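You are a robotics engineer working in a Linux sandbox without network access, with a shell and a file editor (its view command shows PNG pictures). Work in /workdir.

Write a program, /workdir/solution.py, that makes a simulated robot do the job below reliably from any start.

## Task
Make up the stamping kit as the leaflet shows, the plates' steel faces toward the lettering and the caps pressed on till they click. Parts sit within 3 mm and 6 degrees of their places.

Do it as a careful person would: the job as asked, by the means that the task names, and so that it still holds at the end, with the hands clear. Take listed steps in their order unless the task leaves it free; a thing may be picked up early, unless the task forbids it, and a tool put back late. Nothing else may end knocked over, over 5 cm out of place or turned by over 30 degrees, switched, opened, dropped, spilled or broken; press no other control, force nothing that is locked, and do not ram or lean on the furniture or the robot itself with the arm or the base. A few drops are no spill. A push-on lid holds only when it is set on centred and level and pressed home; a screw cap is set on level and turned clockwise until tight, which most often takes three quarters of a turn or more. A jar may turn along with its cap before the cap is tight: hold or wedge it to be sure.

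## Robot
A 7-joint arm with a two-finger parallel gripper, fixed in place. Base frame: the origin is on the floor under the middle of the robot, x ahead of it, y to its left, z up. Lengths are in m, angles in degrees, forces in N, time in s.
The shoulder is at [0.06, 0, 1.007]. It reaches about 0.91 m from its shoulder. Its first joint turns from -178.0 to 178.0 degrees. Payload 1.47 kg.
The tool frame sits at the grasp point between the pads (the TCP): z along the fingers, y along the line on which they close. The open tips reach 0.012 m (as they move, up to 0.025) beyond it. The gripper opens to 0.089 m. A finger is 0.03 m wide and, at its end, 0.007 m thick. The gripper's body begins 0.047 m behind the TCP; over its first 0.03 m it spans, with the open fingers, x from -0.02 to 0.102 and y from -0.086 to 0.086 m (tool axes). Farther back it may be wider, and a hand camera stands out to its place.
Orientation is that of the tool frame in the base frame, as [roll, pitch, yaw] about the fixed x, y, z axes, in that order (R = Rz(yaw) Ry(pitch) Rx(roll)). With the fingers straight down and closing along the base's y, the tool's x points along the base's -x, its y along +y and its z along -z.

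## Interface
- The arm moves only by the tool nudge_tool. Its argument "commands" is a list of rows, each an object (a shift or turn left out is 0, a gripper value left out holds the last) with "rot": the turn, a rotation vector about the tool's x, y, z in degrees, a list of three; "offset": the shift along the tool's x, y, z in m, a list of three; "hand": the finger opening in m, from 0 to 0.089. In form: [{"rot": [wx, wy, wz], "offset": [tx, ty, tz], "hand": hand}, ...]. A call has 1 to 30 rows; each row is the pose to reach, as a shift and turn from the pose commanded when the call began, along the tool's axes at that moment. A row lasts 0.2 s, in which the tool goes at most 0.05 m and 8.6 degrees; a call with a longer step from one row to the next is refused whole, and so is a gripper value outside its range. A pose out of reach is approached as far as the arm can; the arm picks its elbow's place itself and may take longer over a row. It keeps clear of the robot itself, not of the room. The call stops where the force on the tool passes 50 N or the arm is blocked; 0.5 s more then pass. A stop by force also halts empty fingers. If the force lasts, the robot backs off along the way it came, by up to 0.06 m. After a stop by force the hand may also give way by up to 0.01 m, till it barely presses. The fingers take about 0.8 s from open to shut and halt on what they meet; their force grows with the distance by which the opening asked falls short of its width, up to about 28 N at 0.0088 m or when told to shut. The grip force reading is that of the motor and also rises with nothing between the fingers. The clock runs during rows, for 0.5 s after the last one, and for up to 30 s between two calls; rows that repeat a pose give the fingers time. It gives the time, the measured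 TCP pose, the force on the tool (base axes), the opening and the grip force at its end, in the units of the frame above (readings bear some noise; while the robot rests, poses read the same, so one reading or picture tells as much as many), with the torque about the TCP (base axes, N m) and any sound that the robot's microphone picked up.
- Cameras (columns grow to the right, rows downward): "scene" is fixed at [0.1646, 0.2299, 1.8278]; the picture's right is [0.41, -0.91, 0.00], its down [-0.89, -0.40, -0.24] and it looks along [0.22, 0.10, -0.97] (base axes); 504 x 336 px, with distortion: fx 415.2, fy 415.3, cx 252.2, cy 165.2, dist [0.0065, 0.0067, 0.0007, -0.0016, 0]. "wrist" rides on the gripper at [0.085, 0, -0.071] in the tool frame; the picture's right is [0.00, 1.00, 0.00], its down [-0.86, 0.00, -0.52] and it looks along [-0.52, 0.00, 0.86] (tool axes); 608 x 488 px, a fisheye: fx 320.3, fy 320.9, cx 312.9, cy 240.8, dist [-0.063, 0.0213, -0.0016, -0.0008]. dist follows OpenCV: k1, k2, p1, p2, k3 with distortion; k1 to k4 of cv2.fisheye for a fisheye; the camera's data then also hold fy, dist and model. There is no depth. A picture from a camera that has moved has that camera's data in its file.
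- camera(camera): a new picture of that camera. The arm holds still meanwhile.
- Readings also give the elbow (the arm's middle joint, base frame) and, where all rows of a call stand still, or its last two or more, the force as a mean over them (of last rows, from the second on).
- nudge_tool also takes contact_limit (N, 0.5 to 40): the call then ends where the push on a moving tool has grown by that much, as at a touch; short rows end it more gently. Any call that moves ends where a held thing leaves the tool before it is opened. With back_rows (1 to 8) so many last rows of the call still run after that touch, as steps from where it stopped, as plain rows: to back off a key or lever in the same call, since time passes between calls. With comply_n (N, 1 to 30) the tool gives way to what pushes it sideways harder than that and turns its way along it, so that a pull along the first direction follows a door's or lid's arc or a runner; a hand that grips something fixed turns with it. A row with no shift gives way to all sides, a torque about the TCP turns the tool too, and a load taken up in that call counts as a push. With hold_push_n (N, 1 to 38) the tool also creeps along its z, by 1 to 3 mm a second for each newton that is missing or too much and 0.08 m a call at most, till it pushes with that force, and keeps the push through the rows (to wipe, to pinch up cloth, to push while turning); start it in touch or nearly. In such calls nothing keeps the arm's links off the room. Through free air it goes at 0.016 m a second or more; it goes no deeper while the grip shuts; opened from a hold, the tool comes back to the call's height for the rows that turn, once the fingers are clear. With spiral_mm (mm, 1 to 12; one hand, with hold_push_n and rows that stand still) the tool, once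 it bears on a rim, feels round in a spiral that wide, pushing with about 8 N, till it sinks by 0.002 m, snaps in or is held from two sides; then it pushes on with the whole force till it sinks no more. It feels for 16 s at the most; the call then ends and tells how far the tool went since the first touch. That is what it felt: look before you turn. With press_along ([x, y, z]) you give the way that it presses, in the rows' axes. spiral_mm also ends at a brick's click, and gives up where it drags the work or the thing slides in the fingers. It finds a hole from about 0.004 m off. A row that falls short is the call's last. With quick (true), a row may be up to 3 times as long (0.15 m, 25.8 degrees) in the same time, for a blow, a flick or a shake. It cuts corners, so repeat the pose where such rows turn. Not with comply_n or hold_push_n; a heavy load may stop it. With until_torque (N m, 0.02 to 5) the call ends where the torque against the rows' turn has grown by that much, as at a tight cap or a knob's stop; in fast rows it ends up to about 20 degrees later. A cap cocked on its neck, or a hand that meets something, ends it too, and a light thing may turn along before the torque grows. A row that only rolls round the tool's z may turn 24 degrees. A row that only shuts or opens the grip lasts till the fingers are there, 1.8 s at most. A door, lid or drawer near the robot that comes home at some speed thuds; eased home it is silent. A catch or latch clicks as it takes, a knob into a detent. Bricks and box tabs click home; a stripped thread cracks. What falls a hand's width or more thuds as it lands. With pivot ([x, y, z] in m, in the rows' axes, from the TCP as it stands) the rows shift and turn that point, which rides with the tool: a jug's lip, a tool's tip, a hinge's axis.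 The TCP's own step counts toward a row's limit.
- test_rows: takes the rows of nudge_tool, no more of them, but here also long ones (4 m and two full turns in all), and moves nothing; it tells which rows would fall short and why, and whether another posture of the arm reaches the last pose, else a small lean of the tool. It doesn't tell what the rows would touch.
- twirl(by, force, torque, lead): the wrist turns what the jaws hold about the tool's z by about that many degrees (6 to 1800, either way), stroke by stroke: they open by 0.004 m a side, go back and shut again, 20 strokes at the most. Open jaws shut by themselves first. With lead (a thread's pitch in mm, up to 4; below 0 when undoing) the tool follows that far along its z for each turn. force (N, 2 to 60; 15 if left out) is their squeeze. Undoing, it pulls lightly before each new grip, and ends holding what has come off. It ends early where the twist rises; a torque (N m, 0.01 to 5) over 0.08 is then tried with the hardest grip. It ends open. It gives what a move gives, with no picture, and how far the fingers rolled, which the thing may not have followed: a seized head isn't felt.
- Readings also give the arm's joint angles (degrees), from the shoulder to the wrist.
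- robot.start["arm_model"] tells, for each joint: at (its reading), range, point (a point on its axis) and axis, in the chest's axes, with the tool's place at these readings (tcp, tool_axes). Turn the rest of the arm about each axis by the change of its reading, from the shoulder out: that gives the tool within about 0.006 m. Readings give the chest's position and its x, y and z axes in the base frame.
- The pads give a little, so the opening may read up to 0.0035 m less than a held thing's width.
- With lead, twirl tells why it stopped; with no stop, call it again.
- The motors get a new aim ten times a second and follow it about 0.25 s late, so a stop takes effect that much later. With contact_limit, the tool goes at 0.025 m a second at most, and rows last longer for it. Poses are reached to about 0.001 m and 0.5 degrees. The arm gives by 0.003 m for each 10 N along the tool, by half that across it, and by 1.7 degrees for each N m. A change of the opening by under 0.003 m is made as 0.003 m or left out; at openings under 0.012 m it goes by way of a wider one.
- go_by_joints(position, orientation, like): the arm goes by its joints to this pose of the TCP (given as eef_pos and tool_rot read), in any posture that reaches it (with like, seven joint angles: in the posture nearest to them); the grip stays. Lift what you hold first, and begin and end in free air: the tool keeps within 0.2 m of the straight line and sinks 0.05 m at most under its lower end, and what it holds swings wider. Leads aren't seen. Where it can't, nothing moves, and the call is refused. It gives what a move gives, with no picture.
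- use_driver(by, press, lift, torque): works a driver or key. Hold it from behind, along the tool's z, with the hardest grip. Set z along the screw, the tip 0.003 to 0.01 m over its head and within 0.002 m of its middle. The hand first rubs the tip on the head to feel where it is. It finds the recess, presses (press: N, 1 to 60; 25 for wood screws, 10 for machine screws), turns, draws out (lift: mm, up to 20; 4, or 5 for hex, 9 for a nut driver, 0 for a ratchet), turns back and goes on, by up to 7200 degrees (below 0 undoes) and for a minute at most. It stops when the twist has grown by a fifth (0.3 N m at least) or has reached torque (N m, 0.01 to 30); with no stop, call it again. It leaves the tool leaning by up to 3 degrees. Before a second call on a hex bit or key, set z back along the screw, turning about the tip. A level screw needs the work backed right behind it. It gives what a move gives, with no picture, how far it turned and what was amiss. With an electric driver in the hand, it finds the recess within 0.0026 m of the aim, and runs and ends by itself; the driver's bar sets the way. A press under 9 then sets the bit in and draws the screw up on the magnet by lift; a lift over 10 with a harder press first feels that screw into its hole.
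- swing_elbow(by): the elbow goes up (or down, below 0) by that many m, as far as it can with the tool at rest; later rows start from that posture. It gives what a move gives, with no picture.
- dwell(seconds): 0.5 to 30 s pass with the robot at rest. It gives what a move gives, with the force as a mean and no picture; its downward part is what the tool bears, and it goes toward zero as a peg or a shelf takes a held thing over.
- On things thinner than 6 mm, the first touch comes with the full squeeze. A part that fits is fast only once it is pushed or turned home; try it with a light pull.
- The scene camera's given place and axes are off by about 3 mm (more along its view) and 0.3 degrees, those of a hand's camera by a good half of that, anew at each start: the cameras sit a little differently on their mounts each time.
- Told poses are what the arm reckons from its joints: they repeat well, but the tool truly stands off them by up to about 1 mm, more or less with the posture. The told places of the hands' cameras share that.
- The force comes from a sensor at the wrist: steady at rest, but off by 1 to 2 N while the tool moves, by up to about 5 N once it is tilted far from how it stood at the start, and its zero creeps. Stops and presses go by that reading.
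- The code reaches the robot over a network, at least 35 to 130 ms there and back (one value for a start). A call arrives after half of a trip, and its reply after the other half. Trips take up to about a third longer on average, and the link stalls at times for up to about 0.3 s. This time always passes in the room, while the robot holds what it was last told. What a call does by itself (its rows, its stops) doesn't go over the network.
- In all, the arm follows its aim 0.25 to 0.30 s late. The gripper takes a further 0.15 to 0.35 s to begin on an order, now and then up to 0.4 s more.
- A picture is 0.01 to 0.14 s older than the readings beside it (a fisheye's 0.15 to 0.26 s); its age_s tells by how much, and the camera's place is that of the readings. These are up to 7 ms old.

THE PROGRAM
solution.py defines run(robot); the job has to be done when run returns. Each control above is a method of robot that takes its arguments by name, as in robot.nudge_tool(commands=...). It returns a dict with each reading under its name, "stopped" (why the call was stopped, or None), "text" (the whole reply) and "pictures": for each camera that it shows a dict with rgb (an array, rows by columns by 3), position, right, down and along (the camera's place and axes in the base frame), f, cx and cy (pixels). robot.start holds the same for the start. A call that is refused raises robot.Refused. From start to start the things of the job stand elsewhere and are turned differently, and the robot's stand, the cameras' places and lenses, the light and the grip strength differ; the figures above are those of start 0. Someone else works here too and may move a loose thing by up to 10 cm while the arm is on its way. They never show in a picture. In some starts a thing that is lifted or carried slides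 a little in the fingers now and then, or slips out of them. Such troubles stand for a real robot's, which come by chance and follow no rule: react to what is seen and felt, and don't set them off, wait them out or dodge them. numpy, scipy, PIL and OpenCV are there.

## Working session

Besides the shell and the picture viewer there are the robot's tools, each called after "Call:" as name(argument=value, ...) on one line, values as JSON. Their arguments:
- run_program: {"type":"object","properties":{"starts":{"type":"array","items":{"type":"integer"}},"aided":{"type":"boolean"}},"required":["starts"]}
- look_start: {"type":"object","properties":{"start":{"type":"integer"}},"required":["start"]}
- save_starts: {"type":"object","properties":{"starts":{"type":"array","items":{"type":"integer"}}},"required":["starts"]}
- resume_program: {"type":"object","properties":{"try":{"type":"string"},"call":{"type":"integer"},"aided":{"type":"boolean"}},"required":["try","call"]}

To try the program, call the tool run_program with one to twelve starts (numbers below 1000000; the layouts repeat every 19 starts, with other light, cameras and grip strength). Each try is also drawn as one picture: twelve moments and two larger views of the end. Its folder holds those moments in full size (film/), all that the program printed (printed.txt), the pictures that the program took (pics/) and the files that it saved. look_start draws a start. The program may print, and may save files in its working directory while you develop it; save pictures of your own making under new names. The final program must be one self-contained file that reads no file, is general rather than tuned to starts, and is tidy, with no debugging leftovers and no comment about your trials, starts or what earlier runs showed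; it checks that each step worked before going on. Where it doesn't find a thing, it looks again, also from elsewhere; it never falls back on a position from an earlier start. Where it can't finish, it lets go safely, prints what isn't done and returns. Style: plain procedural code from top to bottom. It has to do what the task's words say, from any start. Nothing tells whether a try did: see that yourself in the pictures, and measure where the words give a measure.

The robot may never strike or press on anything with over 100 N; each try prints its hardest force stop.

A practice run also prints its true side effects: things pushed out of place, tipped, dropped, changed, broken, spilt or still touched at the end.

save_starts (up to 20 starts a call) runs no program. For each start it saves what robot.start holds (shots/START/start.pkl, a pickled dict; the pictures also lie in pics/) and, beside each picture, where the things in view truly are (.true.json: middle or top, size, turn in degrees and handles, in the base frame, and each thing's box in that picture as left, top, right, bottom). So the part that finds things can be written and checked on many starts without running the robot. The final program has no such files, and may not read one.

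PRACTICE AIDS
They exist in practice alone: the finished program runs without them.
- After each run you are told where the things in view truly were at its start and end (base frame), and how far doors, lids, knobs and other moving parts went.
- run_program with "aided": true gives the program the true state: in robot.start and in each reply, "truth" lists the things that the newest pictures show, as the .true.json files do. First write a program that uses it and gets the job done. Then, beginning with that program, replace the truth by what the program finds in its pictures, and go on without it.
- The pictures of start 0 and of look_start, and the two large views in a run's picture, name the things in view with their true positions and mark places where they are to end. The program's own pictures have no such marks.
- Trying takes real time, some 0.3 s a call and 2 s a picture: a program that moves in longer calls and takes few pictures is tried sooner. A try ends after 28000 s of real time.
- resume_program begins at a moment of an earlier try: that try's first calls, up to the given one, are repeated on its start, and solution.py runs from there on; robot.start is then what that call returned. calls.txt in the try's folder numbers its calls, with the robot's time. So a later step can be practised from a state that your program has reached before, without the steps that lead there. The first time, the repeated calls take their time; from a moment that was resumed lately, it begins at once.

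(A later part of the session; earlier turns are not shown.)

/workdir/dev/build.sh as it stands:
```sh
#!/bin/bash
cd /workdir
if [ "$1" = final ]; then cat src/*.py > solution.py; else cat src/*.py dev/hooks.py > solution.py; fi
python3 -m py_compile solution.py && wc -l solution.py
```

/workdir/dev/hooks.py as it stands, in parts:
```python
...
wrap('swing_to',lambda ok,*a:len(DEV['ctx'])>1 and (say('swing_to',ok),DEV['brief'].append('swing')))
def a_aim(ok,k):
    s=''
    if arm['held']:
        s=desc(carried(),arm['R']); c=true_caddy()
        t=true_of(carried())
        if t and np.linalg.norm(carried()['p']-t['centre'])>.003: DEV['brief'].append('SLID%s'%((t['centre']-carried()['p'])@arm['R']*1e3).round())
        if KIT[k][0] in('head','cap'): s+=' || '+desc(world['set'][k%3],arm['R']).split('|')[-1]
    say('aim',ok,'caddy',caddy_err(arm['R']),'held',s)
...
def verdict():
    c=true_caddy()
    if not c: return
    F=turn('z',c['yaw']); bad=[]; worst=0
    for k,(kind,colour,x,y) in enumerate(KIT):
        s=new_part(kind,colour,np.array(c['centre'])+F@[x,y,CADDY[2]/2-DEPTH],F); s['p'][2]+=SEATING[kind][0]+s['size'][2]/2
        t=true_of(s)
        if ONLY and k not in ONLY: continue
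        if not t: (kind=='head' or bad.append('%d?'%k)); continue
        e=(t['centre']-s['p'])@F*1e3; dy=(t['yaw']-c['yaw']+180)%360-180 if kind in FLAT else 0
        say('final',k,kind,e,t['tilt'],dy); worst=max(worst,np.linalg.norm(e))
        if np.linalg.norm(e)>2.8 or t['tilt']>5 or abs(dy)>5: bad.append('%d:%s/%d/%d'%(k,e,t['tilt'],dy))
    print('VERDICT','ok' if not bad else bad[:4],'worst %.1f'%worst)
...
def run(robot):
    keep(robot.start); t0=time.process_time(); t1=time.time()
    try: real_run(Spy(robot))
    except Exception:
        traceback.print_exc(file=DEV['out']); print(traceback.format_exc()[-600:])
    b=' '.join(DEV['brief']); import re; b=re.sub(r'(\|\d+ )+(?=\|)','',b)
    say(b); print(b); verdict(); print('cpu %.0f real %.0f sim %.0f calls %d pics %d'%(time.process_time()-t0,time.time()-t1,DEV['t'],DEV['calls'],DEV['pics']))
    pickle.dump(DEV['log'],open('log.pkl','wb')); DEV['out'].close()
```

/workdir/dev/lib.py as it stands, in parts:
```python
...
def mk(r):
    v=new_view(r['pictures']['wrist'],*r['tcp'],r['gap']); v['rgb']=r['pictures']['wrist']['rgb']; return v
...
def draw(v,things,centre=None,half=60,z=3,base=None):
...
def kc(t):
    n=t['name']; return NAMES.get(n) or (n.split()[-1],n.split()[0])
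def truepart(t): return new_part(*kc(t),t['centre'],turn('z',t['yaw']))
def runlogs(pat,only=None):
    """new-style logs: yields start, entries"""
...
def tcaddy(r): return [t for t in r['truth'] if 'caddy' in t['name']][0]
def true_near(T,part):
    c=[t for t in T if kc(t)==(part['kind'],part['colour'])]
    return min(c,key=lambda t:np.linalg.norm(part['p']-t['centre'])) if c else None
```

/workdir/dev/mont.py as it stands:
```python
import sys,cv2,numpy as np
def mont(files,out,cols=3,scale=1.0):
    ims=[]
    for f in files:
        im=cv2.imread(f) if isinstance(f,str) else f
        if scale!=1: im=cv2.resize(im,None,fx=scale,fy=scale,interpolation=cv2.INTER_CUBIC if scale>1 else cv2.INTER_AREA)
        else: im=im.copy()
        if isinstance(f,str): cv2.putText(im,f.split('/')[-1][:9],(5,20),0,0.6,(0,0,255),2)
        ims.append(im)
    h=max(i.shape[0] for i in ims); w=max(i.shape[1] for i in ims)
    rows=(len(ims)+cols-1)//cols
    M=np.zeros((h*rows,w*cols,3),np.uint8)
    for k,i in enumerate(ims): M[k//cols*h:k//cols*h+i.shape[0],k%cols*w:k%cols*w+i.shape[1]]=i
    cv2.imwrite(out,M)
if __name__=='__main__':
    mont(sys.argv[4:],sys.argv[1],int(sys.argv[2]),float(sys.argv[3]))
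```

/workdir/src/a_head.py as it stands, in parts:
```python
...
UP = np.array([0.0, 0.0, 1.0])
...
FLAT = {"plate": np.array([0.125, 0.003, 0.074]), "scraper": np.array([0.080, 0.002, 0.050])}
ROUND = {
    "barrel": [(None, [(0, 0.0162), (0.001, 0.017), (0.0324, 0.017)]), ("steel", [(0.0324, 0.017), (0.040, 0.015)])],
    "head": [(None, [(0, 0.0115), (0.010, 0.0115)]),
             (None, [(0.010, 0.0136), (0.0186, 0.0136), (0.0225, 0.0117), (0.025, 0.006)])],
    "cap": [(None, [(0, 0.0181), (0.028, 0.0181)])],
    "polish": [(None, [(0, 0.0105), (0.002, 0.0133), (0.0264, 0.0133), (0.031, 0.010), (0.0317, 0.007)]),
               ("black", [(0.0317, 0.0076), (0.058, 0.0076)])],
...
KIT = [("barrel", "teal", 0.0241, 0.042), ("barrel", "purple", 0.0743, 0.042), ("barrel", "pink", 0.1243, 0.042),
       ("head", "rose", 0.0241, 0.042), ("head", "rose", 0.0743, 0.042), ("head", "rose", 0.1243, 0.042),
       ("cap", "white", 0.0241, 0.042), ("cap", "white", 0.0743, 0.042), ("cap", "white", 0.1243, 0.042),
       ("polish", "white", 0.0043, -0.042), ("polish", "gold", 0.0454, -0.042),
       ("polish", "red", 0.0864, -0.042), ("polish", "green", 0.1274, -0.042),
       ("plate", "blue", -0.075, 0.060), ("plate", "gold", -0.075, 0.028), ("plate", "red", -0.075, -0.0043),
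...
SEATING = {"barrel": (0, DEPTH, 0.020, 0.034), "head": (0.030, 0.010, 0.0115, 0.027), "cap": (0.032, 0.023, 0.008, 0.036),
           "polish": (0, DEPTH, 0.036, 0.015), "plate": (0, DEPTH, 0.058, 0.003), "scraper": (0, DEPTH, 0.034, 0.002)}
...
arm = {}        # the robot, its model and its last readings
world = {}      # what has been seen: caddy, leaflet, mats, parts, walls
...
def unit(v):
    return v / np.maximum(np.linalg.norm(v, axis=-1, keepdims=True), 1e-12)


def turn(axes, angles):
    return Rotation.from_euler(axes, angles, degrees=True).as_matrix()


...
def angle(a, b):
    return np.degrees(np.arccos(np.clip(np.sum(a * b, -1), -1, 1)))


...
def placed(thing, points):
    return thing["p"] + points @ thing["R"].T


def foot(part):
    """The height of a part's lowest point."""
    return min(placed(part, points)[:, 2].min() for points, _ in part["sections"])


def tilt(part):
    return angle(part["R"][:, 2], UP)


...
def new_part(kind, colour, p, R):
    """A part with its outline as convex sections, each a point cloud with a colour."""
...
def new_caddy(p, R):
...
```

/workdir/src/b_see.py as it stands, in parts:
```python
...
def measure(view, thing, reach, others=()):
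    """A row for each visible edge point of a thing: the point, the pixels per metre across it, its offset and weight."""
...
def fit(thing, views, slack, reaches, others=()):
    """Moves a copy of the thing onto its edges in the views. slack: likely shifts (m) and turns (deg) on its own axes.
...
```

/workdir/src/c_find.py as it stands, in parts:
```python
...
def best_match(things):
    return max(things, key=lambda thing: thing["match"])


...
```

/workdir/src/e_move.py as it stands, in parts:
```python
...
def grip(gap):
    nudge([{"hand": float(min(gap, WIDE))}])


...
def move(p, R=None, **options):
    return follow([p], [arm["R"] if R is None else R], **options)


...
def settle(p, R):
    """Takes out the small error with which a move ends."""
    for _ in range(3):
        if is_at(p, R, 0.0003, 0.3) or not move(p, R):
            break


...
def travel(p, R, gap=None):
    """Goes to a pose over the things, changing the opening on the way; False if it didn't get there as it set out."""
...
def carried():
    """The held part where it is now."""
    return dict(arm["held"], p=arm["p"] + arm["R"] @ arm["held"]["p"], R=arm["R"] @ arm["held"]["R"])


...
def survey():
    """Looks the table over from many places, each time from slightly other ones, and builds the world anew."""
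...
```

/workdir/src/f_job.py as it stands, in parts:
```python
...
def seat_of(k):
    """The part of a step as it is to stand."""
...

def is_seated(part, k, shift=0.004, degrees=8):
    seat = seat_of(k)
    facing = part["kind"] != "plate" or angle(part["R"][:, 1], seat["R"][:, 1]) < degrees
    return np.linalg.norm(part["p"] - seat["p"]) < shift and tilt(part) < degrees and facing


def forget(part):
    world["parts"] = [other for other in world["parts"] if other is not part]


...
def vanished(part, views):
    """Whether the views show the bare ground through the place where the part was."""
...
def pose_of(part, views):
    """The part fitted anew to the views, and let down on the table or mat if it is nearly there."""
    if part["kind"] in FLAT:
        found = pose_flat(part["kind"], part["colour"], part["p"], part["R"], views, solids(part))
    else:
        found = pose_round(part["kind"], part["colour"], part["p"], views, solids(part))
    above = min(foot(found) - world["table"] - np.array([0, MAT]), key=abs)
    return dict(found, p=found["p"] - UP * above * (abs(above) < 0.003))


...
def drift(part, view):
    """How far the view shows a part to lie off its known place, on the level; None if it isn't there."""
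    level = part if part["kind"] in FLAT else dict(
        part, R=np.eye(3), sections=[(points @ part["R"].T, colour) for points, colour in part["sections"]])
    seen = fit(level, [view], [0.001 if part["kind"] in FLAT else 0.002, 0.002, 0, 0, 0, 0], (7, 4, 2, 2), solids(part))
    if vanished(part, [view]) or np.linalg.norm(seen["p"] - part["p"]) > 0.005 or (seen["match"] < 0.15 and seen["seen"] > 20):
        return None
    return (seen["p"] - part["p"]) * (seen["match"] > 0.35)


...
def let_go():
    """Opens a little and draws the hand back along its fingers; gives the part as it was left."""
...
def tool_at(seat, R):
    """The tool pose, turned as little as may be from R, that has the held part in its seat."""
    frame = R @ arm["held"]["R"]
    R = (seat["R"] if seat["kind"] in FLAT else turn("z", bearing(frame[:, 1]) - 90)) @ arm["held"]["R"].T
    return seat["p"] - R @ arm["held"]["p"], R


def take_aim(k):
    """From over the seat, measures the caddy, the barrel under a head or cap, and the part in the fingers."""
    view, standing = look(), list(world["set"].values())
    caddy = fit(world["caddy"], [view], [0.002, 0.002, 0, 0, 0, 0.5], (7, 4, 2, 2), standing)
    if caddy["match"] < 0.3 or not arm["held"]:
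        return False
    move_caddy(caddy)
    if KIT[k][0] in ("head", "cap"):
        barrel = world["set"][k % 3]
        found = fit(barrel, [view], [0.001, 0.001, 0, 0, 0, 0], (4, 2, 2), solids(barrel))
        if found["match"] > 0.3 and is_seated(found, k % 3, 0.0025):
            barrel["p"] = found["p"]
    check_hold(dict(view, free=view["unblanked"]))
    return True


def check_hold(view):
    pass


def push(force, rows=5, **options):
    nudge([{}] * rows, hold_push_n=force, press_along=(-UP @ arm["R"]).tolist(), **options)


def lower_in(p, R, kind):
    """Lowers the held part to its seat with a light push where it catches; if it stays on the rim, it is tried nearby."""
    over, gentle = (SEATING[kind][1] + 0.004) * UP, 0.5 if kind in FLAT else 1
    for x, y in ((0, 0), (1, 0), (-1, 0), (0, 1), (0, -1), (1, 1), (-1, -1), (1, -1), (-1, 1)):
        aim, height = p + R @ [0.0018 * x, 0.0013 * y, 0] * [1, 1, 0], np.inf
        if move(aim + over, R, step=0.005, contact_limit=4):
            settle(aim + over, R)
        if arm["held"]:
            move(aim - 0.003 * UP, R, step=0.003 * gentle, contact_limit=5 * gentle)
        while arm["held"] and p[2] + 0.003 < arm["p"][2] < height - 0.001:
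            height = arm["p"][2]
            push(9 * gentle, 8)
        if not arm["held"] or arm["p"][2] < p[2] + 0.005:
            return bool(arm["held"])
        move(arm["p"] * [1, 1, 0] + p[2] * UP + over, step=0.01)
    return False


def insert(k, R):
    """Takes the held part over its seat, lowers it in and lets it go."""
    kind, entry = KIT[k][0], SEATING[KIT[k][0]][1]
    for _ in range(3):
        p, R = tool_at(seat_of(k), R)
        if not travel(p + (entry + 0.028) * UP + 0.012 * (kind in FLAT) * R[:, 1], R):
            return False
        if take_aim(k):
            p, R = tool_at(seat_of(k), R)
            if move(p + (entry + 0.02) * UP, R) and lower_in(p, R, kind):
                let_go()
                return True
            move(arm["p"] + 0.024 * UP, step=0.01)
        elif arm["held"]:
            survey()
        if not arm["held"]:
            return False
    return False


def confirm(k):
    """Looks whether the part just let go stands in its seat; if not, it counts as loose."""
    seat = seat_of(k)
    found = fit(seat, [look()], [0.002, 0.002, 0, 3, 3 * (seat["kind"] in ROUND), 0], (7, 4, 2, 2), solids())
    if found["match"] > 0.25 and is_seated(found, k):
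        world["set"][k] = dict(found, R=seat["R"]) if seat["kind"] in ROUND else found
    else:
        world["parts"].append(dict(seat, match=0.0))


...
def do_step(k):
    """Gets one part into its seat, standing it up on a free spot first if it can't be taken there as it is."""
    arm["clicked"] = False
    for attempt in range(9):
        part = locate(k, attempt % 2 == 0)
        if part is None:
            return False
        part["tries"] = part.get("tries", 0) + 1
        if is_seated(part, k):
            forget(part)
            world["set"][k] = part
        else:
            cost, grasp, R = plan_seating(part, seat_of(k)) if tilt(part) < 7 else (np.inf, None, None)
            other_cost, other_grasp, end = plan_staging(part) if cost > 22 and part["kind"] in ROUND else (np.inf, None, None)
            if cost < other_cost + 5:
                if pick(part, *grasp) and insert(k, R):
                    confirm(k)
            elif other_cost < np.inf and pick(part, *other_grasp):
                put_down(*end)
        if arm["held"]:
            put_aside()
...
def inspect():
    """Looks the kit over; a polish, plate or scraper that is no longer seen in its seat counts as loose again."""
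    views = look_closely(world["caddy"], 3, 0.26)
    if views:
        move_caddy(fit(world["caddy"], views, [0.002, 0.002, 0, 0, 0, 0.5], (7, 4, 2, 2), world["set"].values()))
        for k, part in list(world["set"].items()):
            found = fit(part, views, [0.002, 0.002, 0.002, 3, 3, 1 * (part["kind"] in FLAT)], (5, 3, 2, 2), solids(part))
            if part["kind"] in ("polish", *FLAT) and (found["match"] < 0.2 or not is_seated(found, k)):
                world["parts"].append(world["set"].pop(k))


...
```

```bash
cd /workdir && cat > /tmp/t9.py <<'EOF'
exec(open('/workdir/dev/lib.py').read())
D={}
for s,L in runlogs('013_*'):
    W=[r for c,r in L if c=='world'][0]; world.update(W); ex=[]; prev=''
    for c,r in L:
        if c=='world': continue
        if c.endswith('examine/look_closely'):
            if not prev.endswith('examine/look_closely'): ex=[]
            ex.append(r)
        prev=c; p,R=r['tcp']
        if c.endswith('pick') and R[2,2]<-.95:
            T=[u for u in r['truth'] if kc(u)[0] in ('head','barrel','cap') and u['tilt']==0 and np.linalg.norm((u['centre']-p-.055*R[:,2])[:2])<.012]
            if not T: continue
            q=truepart(T[0]); g=(0 if foot(q)<.744 else .008)+W['table']
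            vs=[mk(x) for x in ex+[r]]
            for v in vs:
                v['is']={k:x for k,x in v['is'].items() if k in(q['colour'],'ground','steel')}
            D.setdefault(q['kind'],[]).append((T[0],g,vs,R))
ims=[]
for kind in ('head','barrel','cap'):
    res={}
    for t,g,vs,R in D[kind]:
        q=truepart(t); q['p'][2]=g+q['size'][2]/2
        f=fit(q,vs,[.002,.002,0,0,0,0],(5,3,2,2))
        for v in vs:
            m=measure(v,f,3); loc=m[:,:3]-f['p']; toward=unit((v['eye']-f['p'])*[1,1,0])
            for row,l in zip(m,loc):
                if row[7]>.3:
                    a=angle(unit(l*[1,1,0]),toward); res.setdefault((round((l[2]+q['size'][2]/2)*1e3/4)*4,'front' if a<60 else 'back' if a>120 else 'side'),[]).append(row[6]/np.linalg.norm(row[3:6])*1e3*np.sign(row[3:6]@l))
    print(kind,{k:(round(float(np.median(v)),2),len(v)) for k,v in sorted(res.items()) if len(v)>25})
    for t,g,vs,R in D[kind][1::7][:2]:
        q=truepart(t); q['p'][2]=g+q['size'][2]/2; f=fit(q,vs,[.002,.002,0,0,0,0],(5,3,2,2)); ims.append(draw(vs[-1],[f],f['p'],55,4))
cv2.imwrite('/tmp/a.png',np.vstack([np.hstack(ims[0::2]),np.hstack(ims[1::2])]))
EOF
python3 /tmp/t9.py
```

```text
head {(0, 'front'): (-0.49, 601), (0, 'side'): (-0.03, 228), (8, 'front'): (-0.01, 52), (8, 'side'): (0.1, 140), (12, 'front'): (-0.51, 28), (12, 'side'): (-0.16, 206), (16, 'side'): (0.01, 228), (20, 'back'): (0.61, 110), (20, 'side'): (0.24, 477), (24, 'back'): (0.67, 592), (24, 'side'): (0.37, 26)}
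barrel {(0, 'front'): (-0.33, 637), (0, 'side'): (-0.2, 225), (4, 'side'): (-0.19, 119), (8, 'side'): (-0.23, 119), (12, 'side'): (-0.19, 119), (16, 'side'): (-0.13, 119), (20, 'side'): (-0.15, 119), (24, 'side'): (-0.01, 118), (28, 'side'): (-0.1, 115), (32, 'front'): (-0.21, 616), (32, 'side'): (0.13, 499), (36, 'side'): (0.24, 119), (40, 'back'): (0.35, 629), (40, 'side'): (0.07, 339)}
cap {(0, 'front'): (-0.47, 320), (0, 'side'): (-0.03, 169), (4, 'side'): (0.04, 60), (8, 'side'): (0.07, 60), (12, 'side'): (0.11, 60), (16, 'side'): (0.03, 60), (20, 'side'): (0.02, 60), (24, 'side'): (-0.03, 60), (28, 'back'): (0.1, 320), (28, 'side'): (-0.15, 261)}
```

View /tmp/a.png

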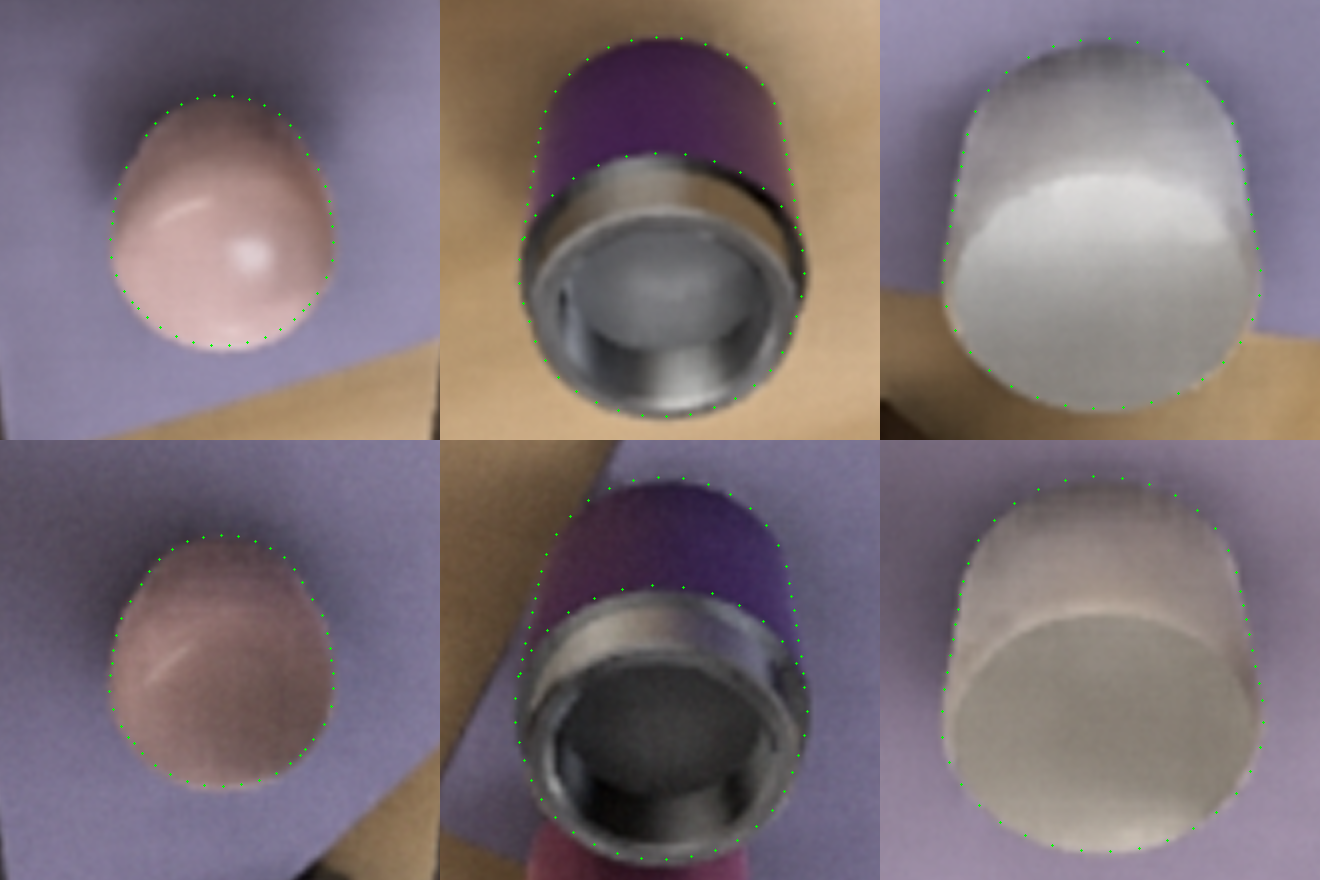

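```bash
cd /workdir && python3 - <<'EOF'
p='src/a_head.py'; s=open(p).read()
i=s.index('    "barrel": [(None'); j=s.index('    "polish": [(None')
s=s[:i]+'''    "barrel": [(None, [(0, 0.0156), (0.0012, 0.0168), (0.0327, 0.0169)]), ("steel", [(0.0327, 0.0171), (0.040, 0.0156)])],
    "head": [(None, [(0, 0.0106), (0.0012, 0.0115), (0.0105, 0.0115)]),
             (None, [(0.0105, 0.0135), (0.0195, 0.0136), (0.0235, 0.0117), (0.026, 0.006)])],
    "cap": [(None, [(0, 0.0173), (0.0012, 0.0181), (0.028, 0.0181)])],
'''+s[j:]
open(p,'w').write(s)
EOF
cat > /tmp/t10.py <<'EOF'
exec(open('/workdir/dev/lib.py').read())
A={}; ims=[]
for s,L in runlogs('013_*'):
    W=[r for c,r in L if c=='world'][0]; world.update(W)
    for c,r in L:
        if c.endswith('take_aim') and r['held']:
            p,R=r['tcp']; h=r['held']; h=new_part(h['kind'],h['colour'],h['p']-[0,0,.0005*(h['kind']=='head')],h['R']); arm.update(held=h,p=p,R=R); car=carried(); v=mk(r)
            t=true_near(r['truth'],car)
            if t is None or np.linalg.norm(car['p']-t['centre'])>.02: continue
            e=(t['centre']-car['p'])[2]*1e3
            # simulate slides by starting from a wrong height
            for sim in (0,4,9):
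                st=dict(car,p=car['p']+UP*(sim+e*(abs(e)>2))/1e3)
                f=best_match(fit(dict(st,p=st['p']-UP*d),[v],[.0003,.0003,.003,0,0,0],(5,3,2)) for d in (0,.004,.008,.012))
                A.setdefault((h['kind'],sim),[]).append(((f['p']-t['centre'])[2]*1e3,f['match'],f['seen']))
            if sum(k==h['kind'] for k,_ in ims)<1: ims.append((h['kind'],draw(v,[f],p+.015*R[:,2],140 if h['kind'] in FLAT else 70,2 if h['kind'] in FLAT else 4)))
for k in sorted(A): a=np.array(A[k]); print(k,len(a),a.mean(0),a.std(0),a.min(0),a.max(0))
I=[cv2.resize(i,(450,450)) for _,i in ims]
cv2.imwrite('/tmp/a.png',np.vstack([np.hstack(I[:3]),np.hstack(I[3:6])]))
EOF
(python3 /tmp/t8.py '013_*' | grep -v joint.\) > /tmp/o0 & python3 /tmp/t10.py > /tmp/o1; wait); cat /tmp/o0 /tmp/o1
```

```text
78 z 0.7 {'ex': [0.5, 0.5], 'pre': [-0.1, 0.6], 'joint': [0.3, 0.6], 'aim': [0.6, 0.5]}
79 z -0.6 {'ex': [-0.4, -0.4], 'pre': [-1.1, -0.4], 'joint': [-0.6, -0.4], 'aim': [-1.0, -0.5]}
80 z -0.3 {'ex': [0.0, -0.1], 'pre': [-0.4, -0.1], 'joint': [-0.1, -0.1], 'aim': [-0.1, -0.7]}
81 z -0.1 {'ex': [-0.4, -1.0], 'pre': [-0.7, -0.8], 'joint': [-0.5, -0.9], 'aim': [-0.1, -0.9]}
86 z -0.4 {'ex': [-0.5, 0.1], 'pre': [-0.7, -0.1], 'joint': [-0.5, 0.0], 'aim': [0.2, 0.4]}
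89 z 0.1 {'ex': [0.0, -0.2], 'pre': [-0.4, -0.2], 'joint': [-0.2, -0.2], 'aim': [-0.5, -0.1]}
('barrel', 'ex') 20 [-0.15 -0.25] [0.47 0.6 ]
('barrel', 'pre') 20 [-0.54 -0.2 ] [0.42 0.52]
('caddy', 'aim') 104 [-0.18 -0.22] [0.7  0.56]
('cap', 'ex') 10 [ 0.06 -0.01] [0.42 0.41]
('cap', 'pre') 10 [-0.28 -0.09] [0.37 0.47]
('head', 'ex') 19 [-0.26 -0.08] [0.45 0.59]
('head', 'pre') 19 [-0.98 -0.06] [0.42 0.56]
('polish', 'ex') 24 [-0.04 -0.16] [0.52 0.57]
('polish', 'pre') 24 [-0.33 -0.15] [0.53 0.54]
('barrel', 0) 18 [ 0.39  0.73 40.39] [0.47 0.06 1.25] [-0.7   0.64 38.  ] [ 1.43  0.84 43.  ]
('barrel', 4) 18 [ 0.44  0.74 40.28] [0.47 0.06 1.19] [-0.7   0.64 38.  ] [ 1.49  0.84 43.  ]
('barrel', 9) 18 [ 0.46  0.74 40.28] [0.47 0.06 1.19] [-0.64  0.63 38.  ] [ 1.53  0.85 43.  ]
('cap', 0) 7 [ 0.2   0.61 24.43] [0.46 0.18 0.9 ] [-0.61  0.43 23.  ] [ 0.87  0.9  26.  ]
('cap', 4) 7 [ 0.27  0.61 24.29] [0.49 0.18 0.88] [-0.5   0.43 23.  ] [ 1.09  0.9  26.  ]
('cap', 9) 7 [ 0.39  0.59 24.  ] [0.43 0.14 0.93] [-0.46  0.43 22.  ] [ 1.01  0.84 25.  ]
('head', 0) 18 [-0.02  0.59 27.  ] [0.77 0.15 1.05] [-1.39  0.3  25.  ] [ 1.71  0.81 28.  ]
('head', 4) 18 [ 0.    0.59 27.  ] [0.78 0.15 1.05] [-1.39  0.3  25.  ] [ 1.78  0.81 28.  ]
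('head', 9) 18 [ 0.07  0.58 26.94] [0.74 0.15 1.03] [-1.16  0.3  25.  ] [ 1.73  0.81 28.  ]
('plate', 0) 20 [-11.76   0.63  61.6 ] [4.01 0.09 3.37] [-14.44   0.45  52.  ] [ 1.7   0.78 66.  ]
('plate', 4) 20 [-8.8   0.61 60.3 ] [2.9  0.09 2.92] [-10.7    0.43  52.  ] [ 1.7   0.77 64.  ]
('plate', 9) 20 [-4.59  0.56 58.6 ] [2.36 0.09 2.56] [-6.62  0.4  52.  ] [ 1.55  0.72 63.  ]
('polish', 0) 24 [ 0.59  0.77 40.67] [0.59 0.09 1.34] [-0.36  0.61 38.  ] [ 1.89  0.95 45.  ]
('polish', 4) 24 [ 0.63  0.78 40.62] [0.6  0.09 1.32] [-0.36  0.61 38.  ] [ 1.95  0.95 45.  ]
('polish', 9) 24 [ 0.71  0.78 40.42] [0.61 0.1  1.19] [-0.4   0.61 38.  ] [ 1.97  0.95 43.  ]
('scraper', 0) 6 [ 1.59  0.92 31.67] [1.24 0.05 1.89] [ 0.14  0.81 29.  ] [ 3.45  0.97 33.  ]
('scraper', 4) 6 [ 1.96  0.93 31.17] [1.68 0.05 2.03] [ 0.14  0.81 28.  ] [ 4.46  0.97 33.  ]
('scraper', 9) 6 [ 1.98  0.93 31.67] [1.26 0.05 1.89] [ 0.44  0.82 29.  ] [ 3.72  0.97 33.  ]
```

View /tmp/a.png

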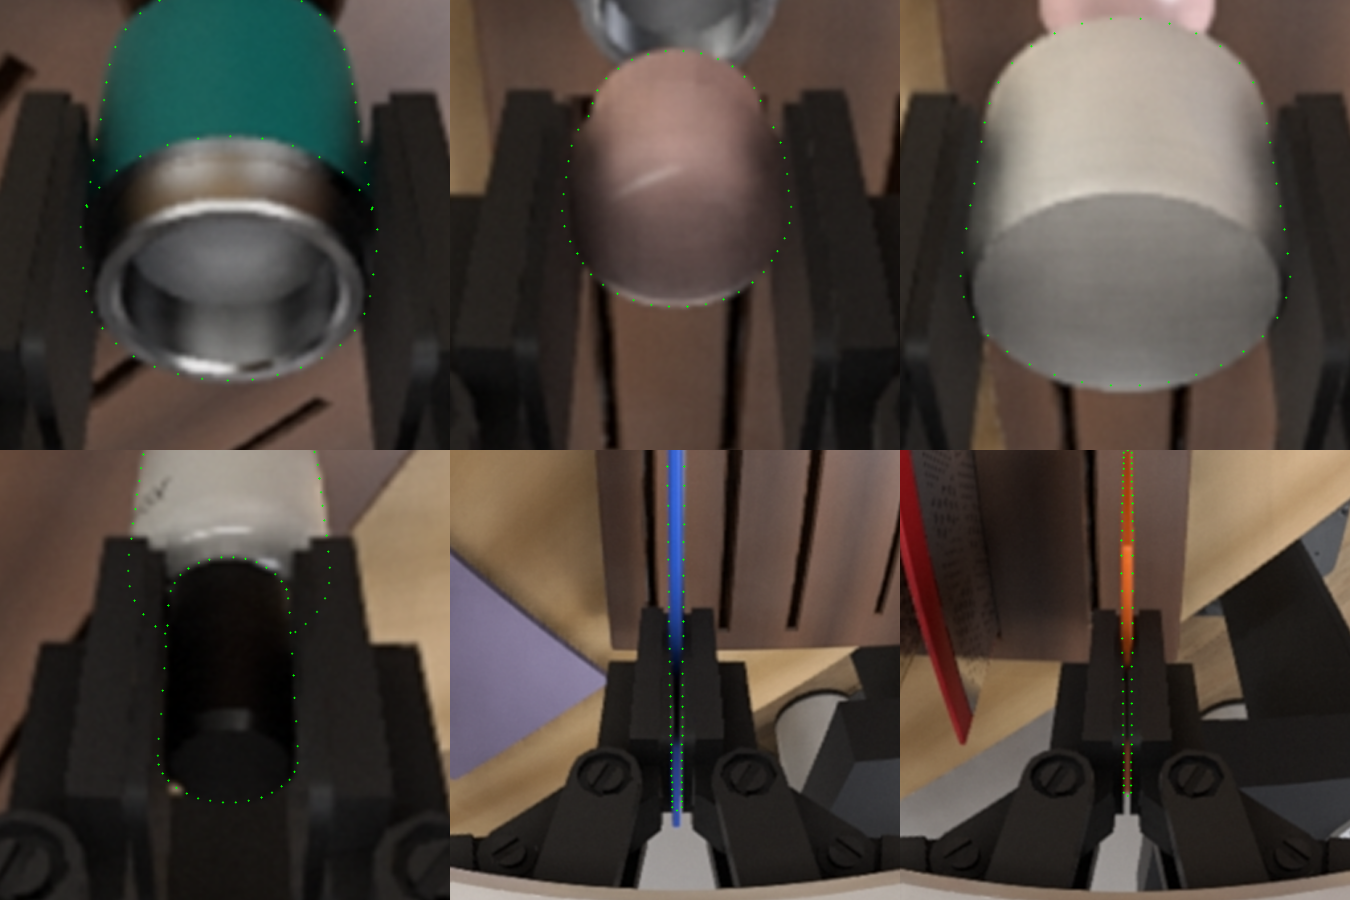

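```bash
cd /workdir && python3 - <<'EOF'
p='src/f_job.py'; s=open(p).read()
def sub(a,b,new):
    global s
    i=s.index(a); j=s.index(b) if b else len(s); s=s[:i]+new+s[j:]
sub('def is_seated','def forget','''def is_seated(part, k, shift=0.004):
    """Whether a part's middle and top are where they belong, and a plate faces the right way."""
    seat, top = seat_of(k), part["size"] * UP / 2
    facing = part["kind"] != "plate" or angle(part["R"][:, 1], seat["R"][:, 1]) < 10
    off = max(np.linalg.norm(part["p"] - seat["p"]), 0.9 * np.linalg.norm(placed(part, top) - placed(seat, top)))
    return facing and off < shift


''')
s=s.replace('''    return (seen["p"] - part["p"]) * (seen["match"] > 0.35)
''','''    shift = (seen["p"] - part["p"]) * (seen["match"] > 0.35)
    return shift * min(1, np.linalg.norm(shift) / 0.003)
''')
s=s.replace('''    if part["kind"] in FLAT:
        grip(arm["width"] + 0.002)
        grip(arm["width"] + 0.009)
''','')
sub('def check_hold','def push','''def check_hold(view):
    """Notes how far a round part has slid down in the fingers; a flat one is seen only edge on."""
    part = carried()
    if part["kind"] in ROUND:
        found = best_match(fit(dict(part, p=part["p"] - slide * UP), [view], [0.0003, 0.0003, 0.003, 0, 0, 0], (5, 3, 2))
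                           for slide in (0, 0.004, 0.008, 0.012))
        if found["match"] > 0.3 and part["p"][2] - found["p"][2] > 0.0015:
            arm["held"]["p"] = arm["held"]["p"] + (found["p"] - part["p"]) * UP @ arm["R"]


''')
sub('def lower_in','def confirm','''def lower_in(p, R, kind):
    """Lowers the held part to its seat, with a light push where it catches; False if it stays on the rim."""
    slid, gentle = (0.008, 0.5) if kind in FLAT else (0, 1)
    over, height = p + (SEATING[kind][1] + 0.004 + slid) * UP, np.inf
    if move(over + 0.012 * UP, R, step=0.01) and move(over, R, step=0.005, contact_limit=4):
        settle(over, R)
    if arm["held"]:
        move(p - 0.003 * UP, R, step=0.003 * gentle, contact_limit=5 * gentle)
    while arm["held"] and p[2] + 0.003 < arm["p"][2] < height - 0.001:
        height = arm["p"][2]
        push(9 * gentle, 8)
    if arm["p"][2] > p[2] + 0.004 + slid:
        move(arm["p"] + 0.02 * UP, step=0.01)
        return False
    return bool(arm["held"])


def insert(k, R):
    """Takes the held part over its seat, lowers it in and lets it go; where it doesn't go in, it is tried nearby."""
    kind = KIT[k][0]
    for x, y in ((0, 0), (0, 0), (1, 0), (-1, 0), (0, 1), (0, -1), (1, 1), (-1, -1), (1, -1), (-1, 1), (2, 0), (-2, 0)):
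        if not arm["held"]:
            break
        p, R = tool_at(seat_of(k), R)
        if not travel(p + (SEATING[kind][1] + 0.028) * UP + 0.012 * (kind in FLAT) * R[:, 1], R):
            break
        if take_aim(k):
            p, R = tool_at(seat_of(k), R)
            if lower_in(p + R @ [0.0018 * x, 0.0013 * y, 0] * [1, 1, 0], R, kind):
                let_go()
                return True
        elif arm["held"]:
            survey()
    return False


''')
s=s.replace('''        if is_seated(part, k):
            forget(part)''','''        if is_seated(part, k, 0.004 + 0.002 * (part["tries"] > 3)):
            forget(part)''')
s=s.replace("if tilt(part) < 7 else (np.inf, None, None)","if tilt(part) < 7 + 3 * (part[\"kind\"] in FLAT) else (np.inf, None, None)")
s=s.replace('''            if part["kind"] in ("polish", *FLAT) and (found["match"] < 0.2 or not is_seated(found, k)):''','''            if part["kind"] in ("polish", *FLAT) and (vanished(part, views) or not is_seated(found, k)):''')
open(p,'w').write(s)
EOF
cat > /tmp/t11.py <<'EOF'
exec(open('/workdir/dev/lib.py').read())
rng=np.random.default_rng(0); M=[]
for s,L in runlogs('013_*',[78,80,86]):
    W=[r for c,r in L if c=='world'][0]; world.update(W)
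    for c,r in L:
        if c.endswith('take_aim') and r['held']:
            t=tcaddy(r); v=mk(r); c0=new_caddy([*t['centre'][:2],W['table']+.015],turn('z',t['yaw']))
            for d in ([.01,0,0],[.02,0,0],[-.05,0,0],[0,.01,0],[0,.032,0],[.02,.02,0]):
                f=fit(dict(c0,p=placed(c0,np.array(d))),[v],[.002,.002,0,0,0,.5],(7,4,2,2)); M.append((f['match'],np.linalg.norm(f['p']-c0['p'])*1e3))
M=np.array(M).reshape(-1,6,2); print(M.mean(0).T,M.max(0).T)
EOF
python3 /tmp/t11.py; dev/build.sh; grep -h 'aim ' runs/013_*/trace.txt | awk '{print $6}' | sort | head -5 | tr '\n' ' '
```

```text
[[ 0.35  0.28  0.28  0.29  0.18  0.07]
 [ 6.55 19.5  49.18  4.39 32.59 28.27]] [[ 0.65  0.51  0.5   0.69  0.31  0.2 ]
 [11.61 27.64 51.88 12.21 35.71 32.87]]
1511 solution.py
0.47 0.48 0.52 0.53 0.55 
```

```bash
cd /workdir && python3 - <<'EOF'
p='src/f_job.py'; s=open(p).read()
s=s.replace('def take_aim(k):','def take_aim(k, least):')
s=s.replace('if caddy["match"] < 0.3 or not arm["held"]:','if caddy["match"] < least or not arm["held"]:')
s=s.replace('''    kind = KIT[k][0]
    for x, y in ((0, 0), (0, 0)''','''    kind, surveys = KIT[k][0], world["surveys"]
    for x, y in ((0, 0), (0, 0)''')
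s=s.replace('if take_aim(k):','if take_aim(k, 0.42 if world["surveys"] == surveys else 0.25):')
open(p,'w').write(s)
p='dev/hooks.py'; s=open(p).read()
s=s.replace('def a_aim(ok,k):','def a_aim(ok,k,least):')
s=s.replace("""print(b); verdict()""","""print(b.replace('push push','pp').replace('push','p').replace('stopped in row ','')); verdict()""")
s=s.replace("(kind=='head' or bad.append('%d?'%k))","(kind in('head','cap') or bad.append('%d?'%k))")
open(p,'w').write(s)
EOF
dev/build.sh
```

```text
1511 solution.py
```

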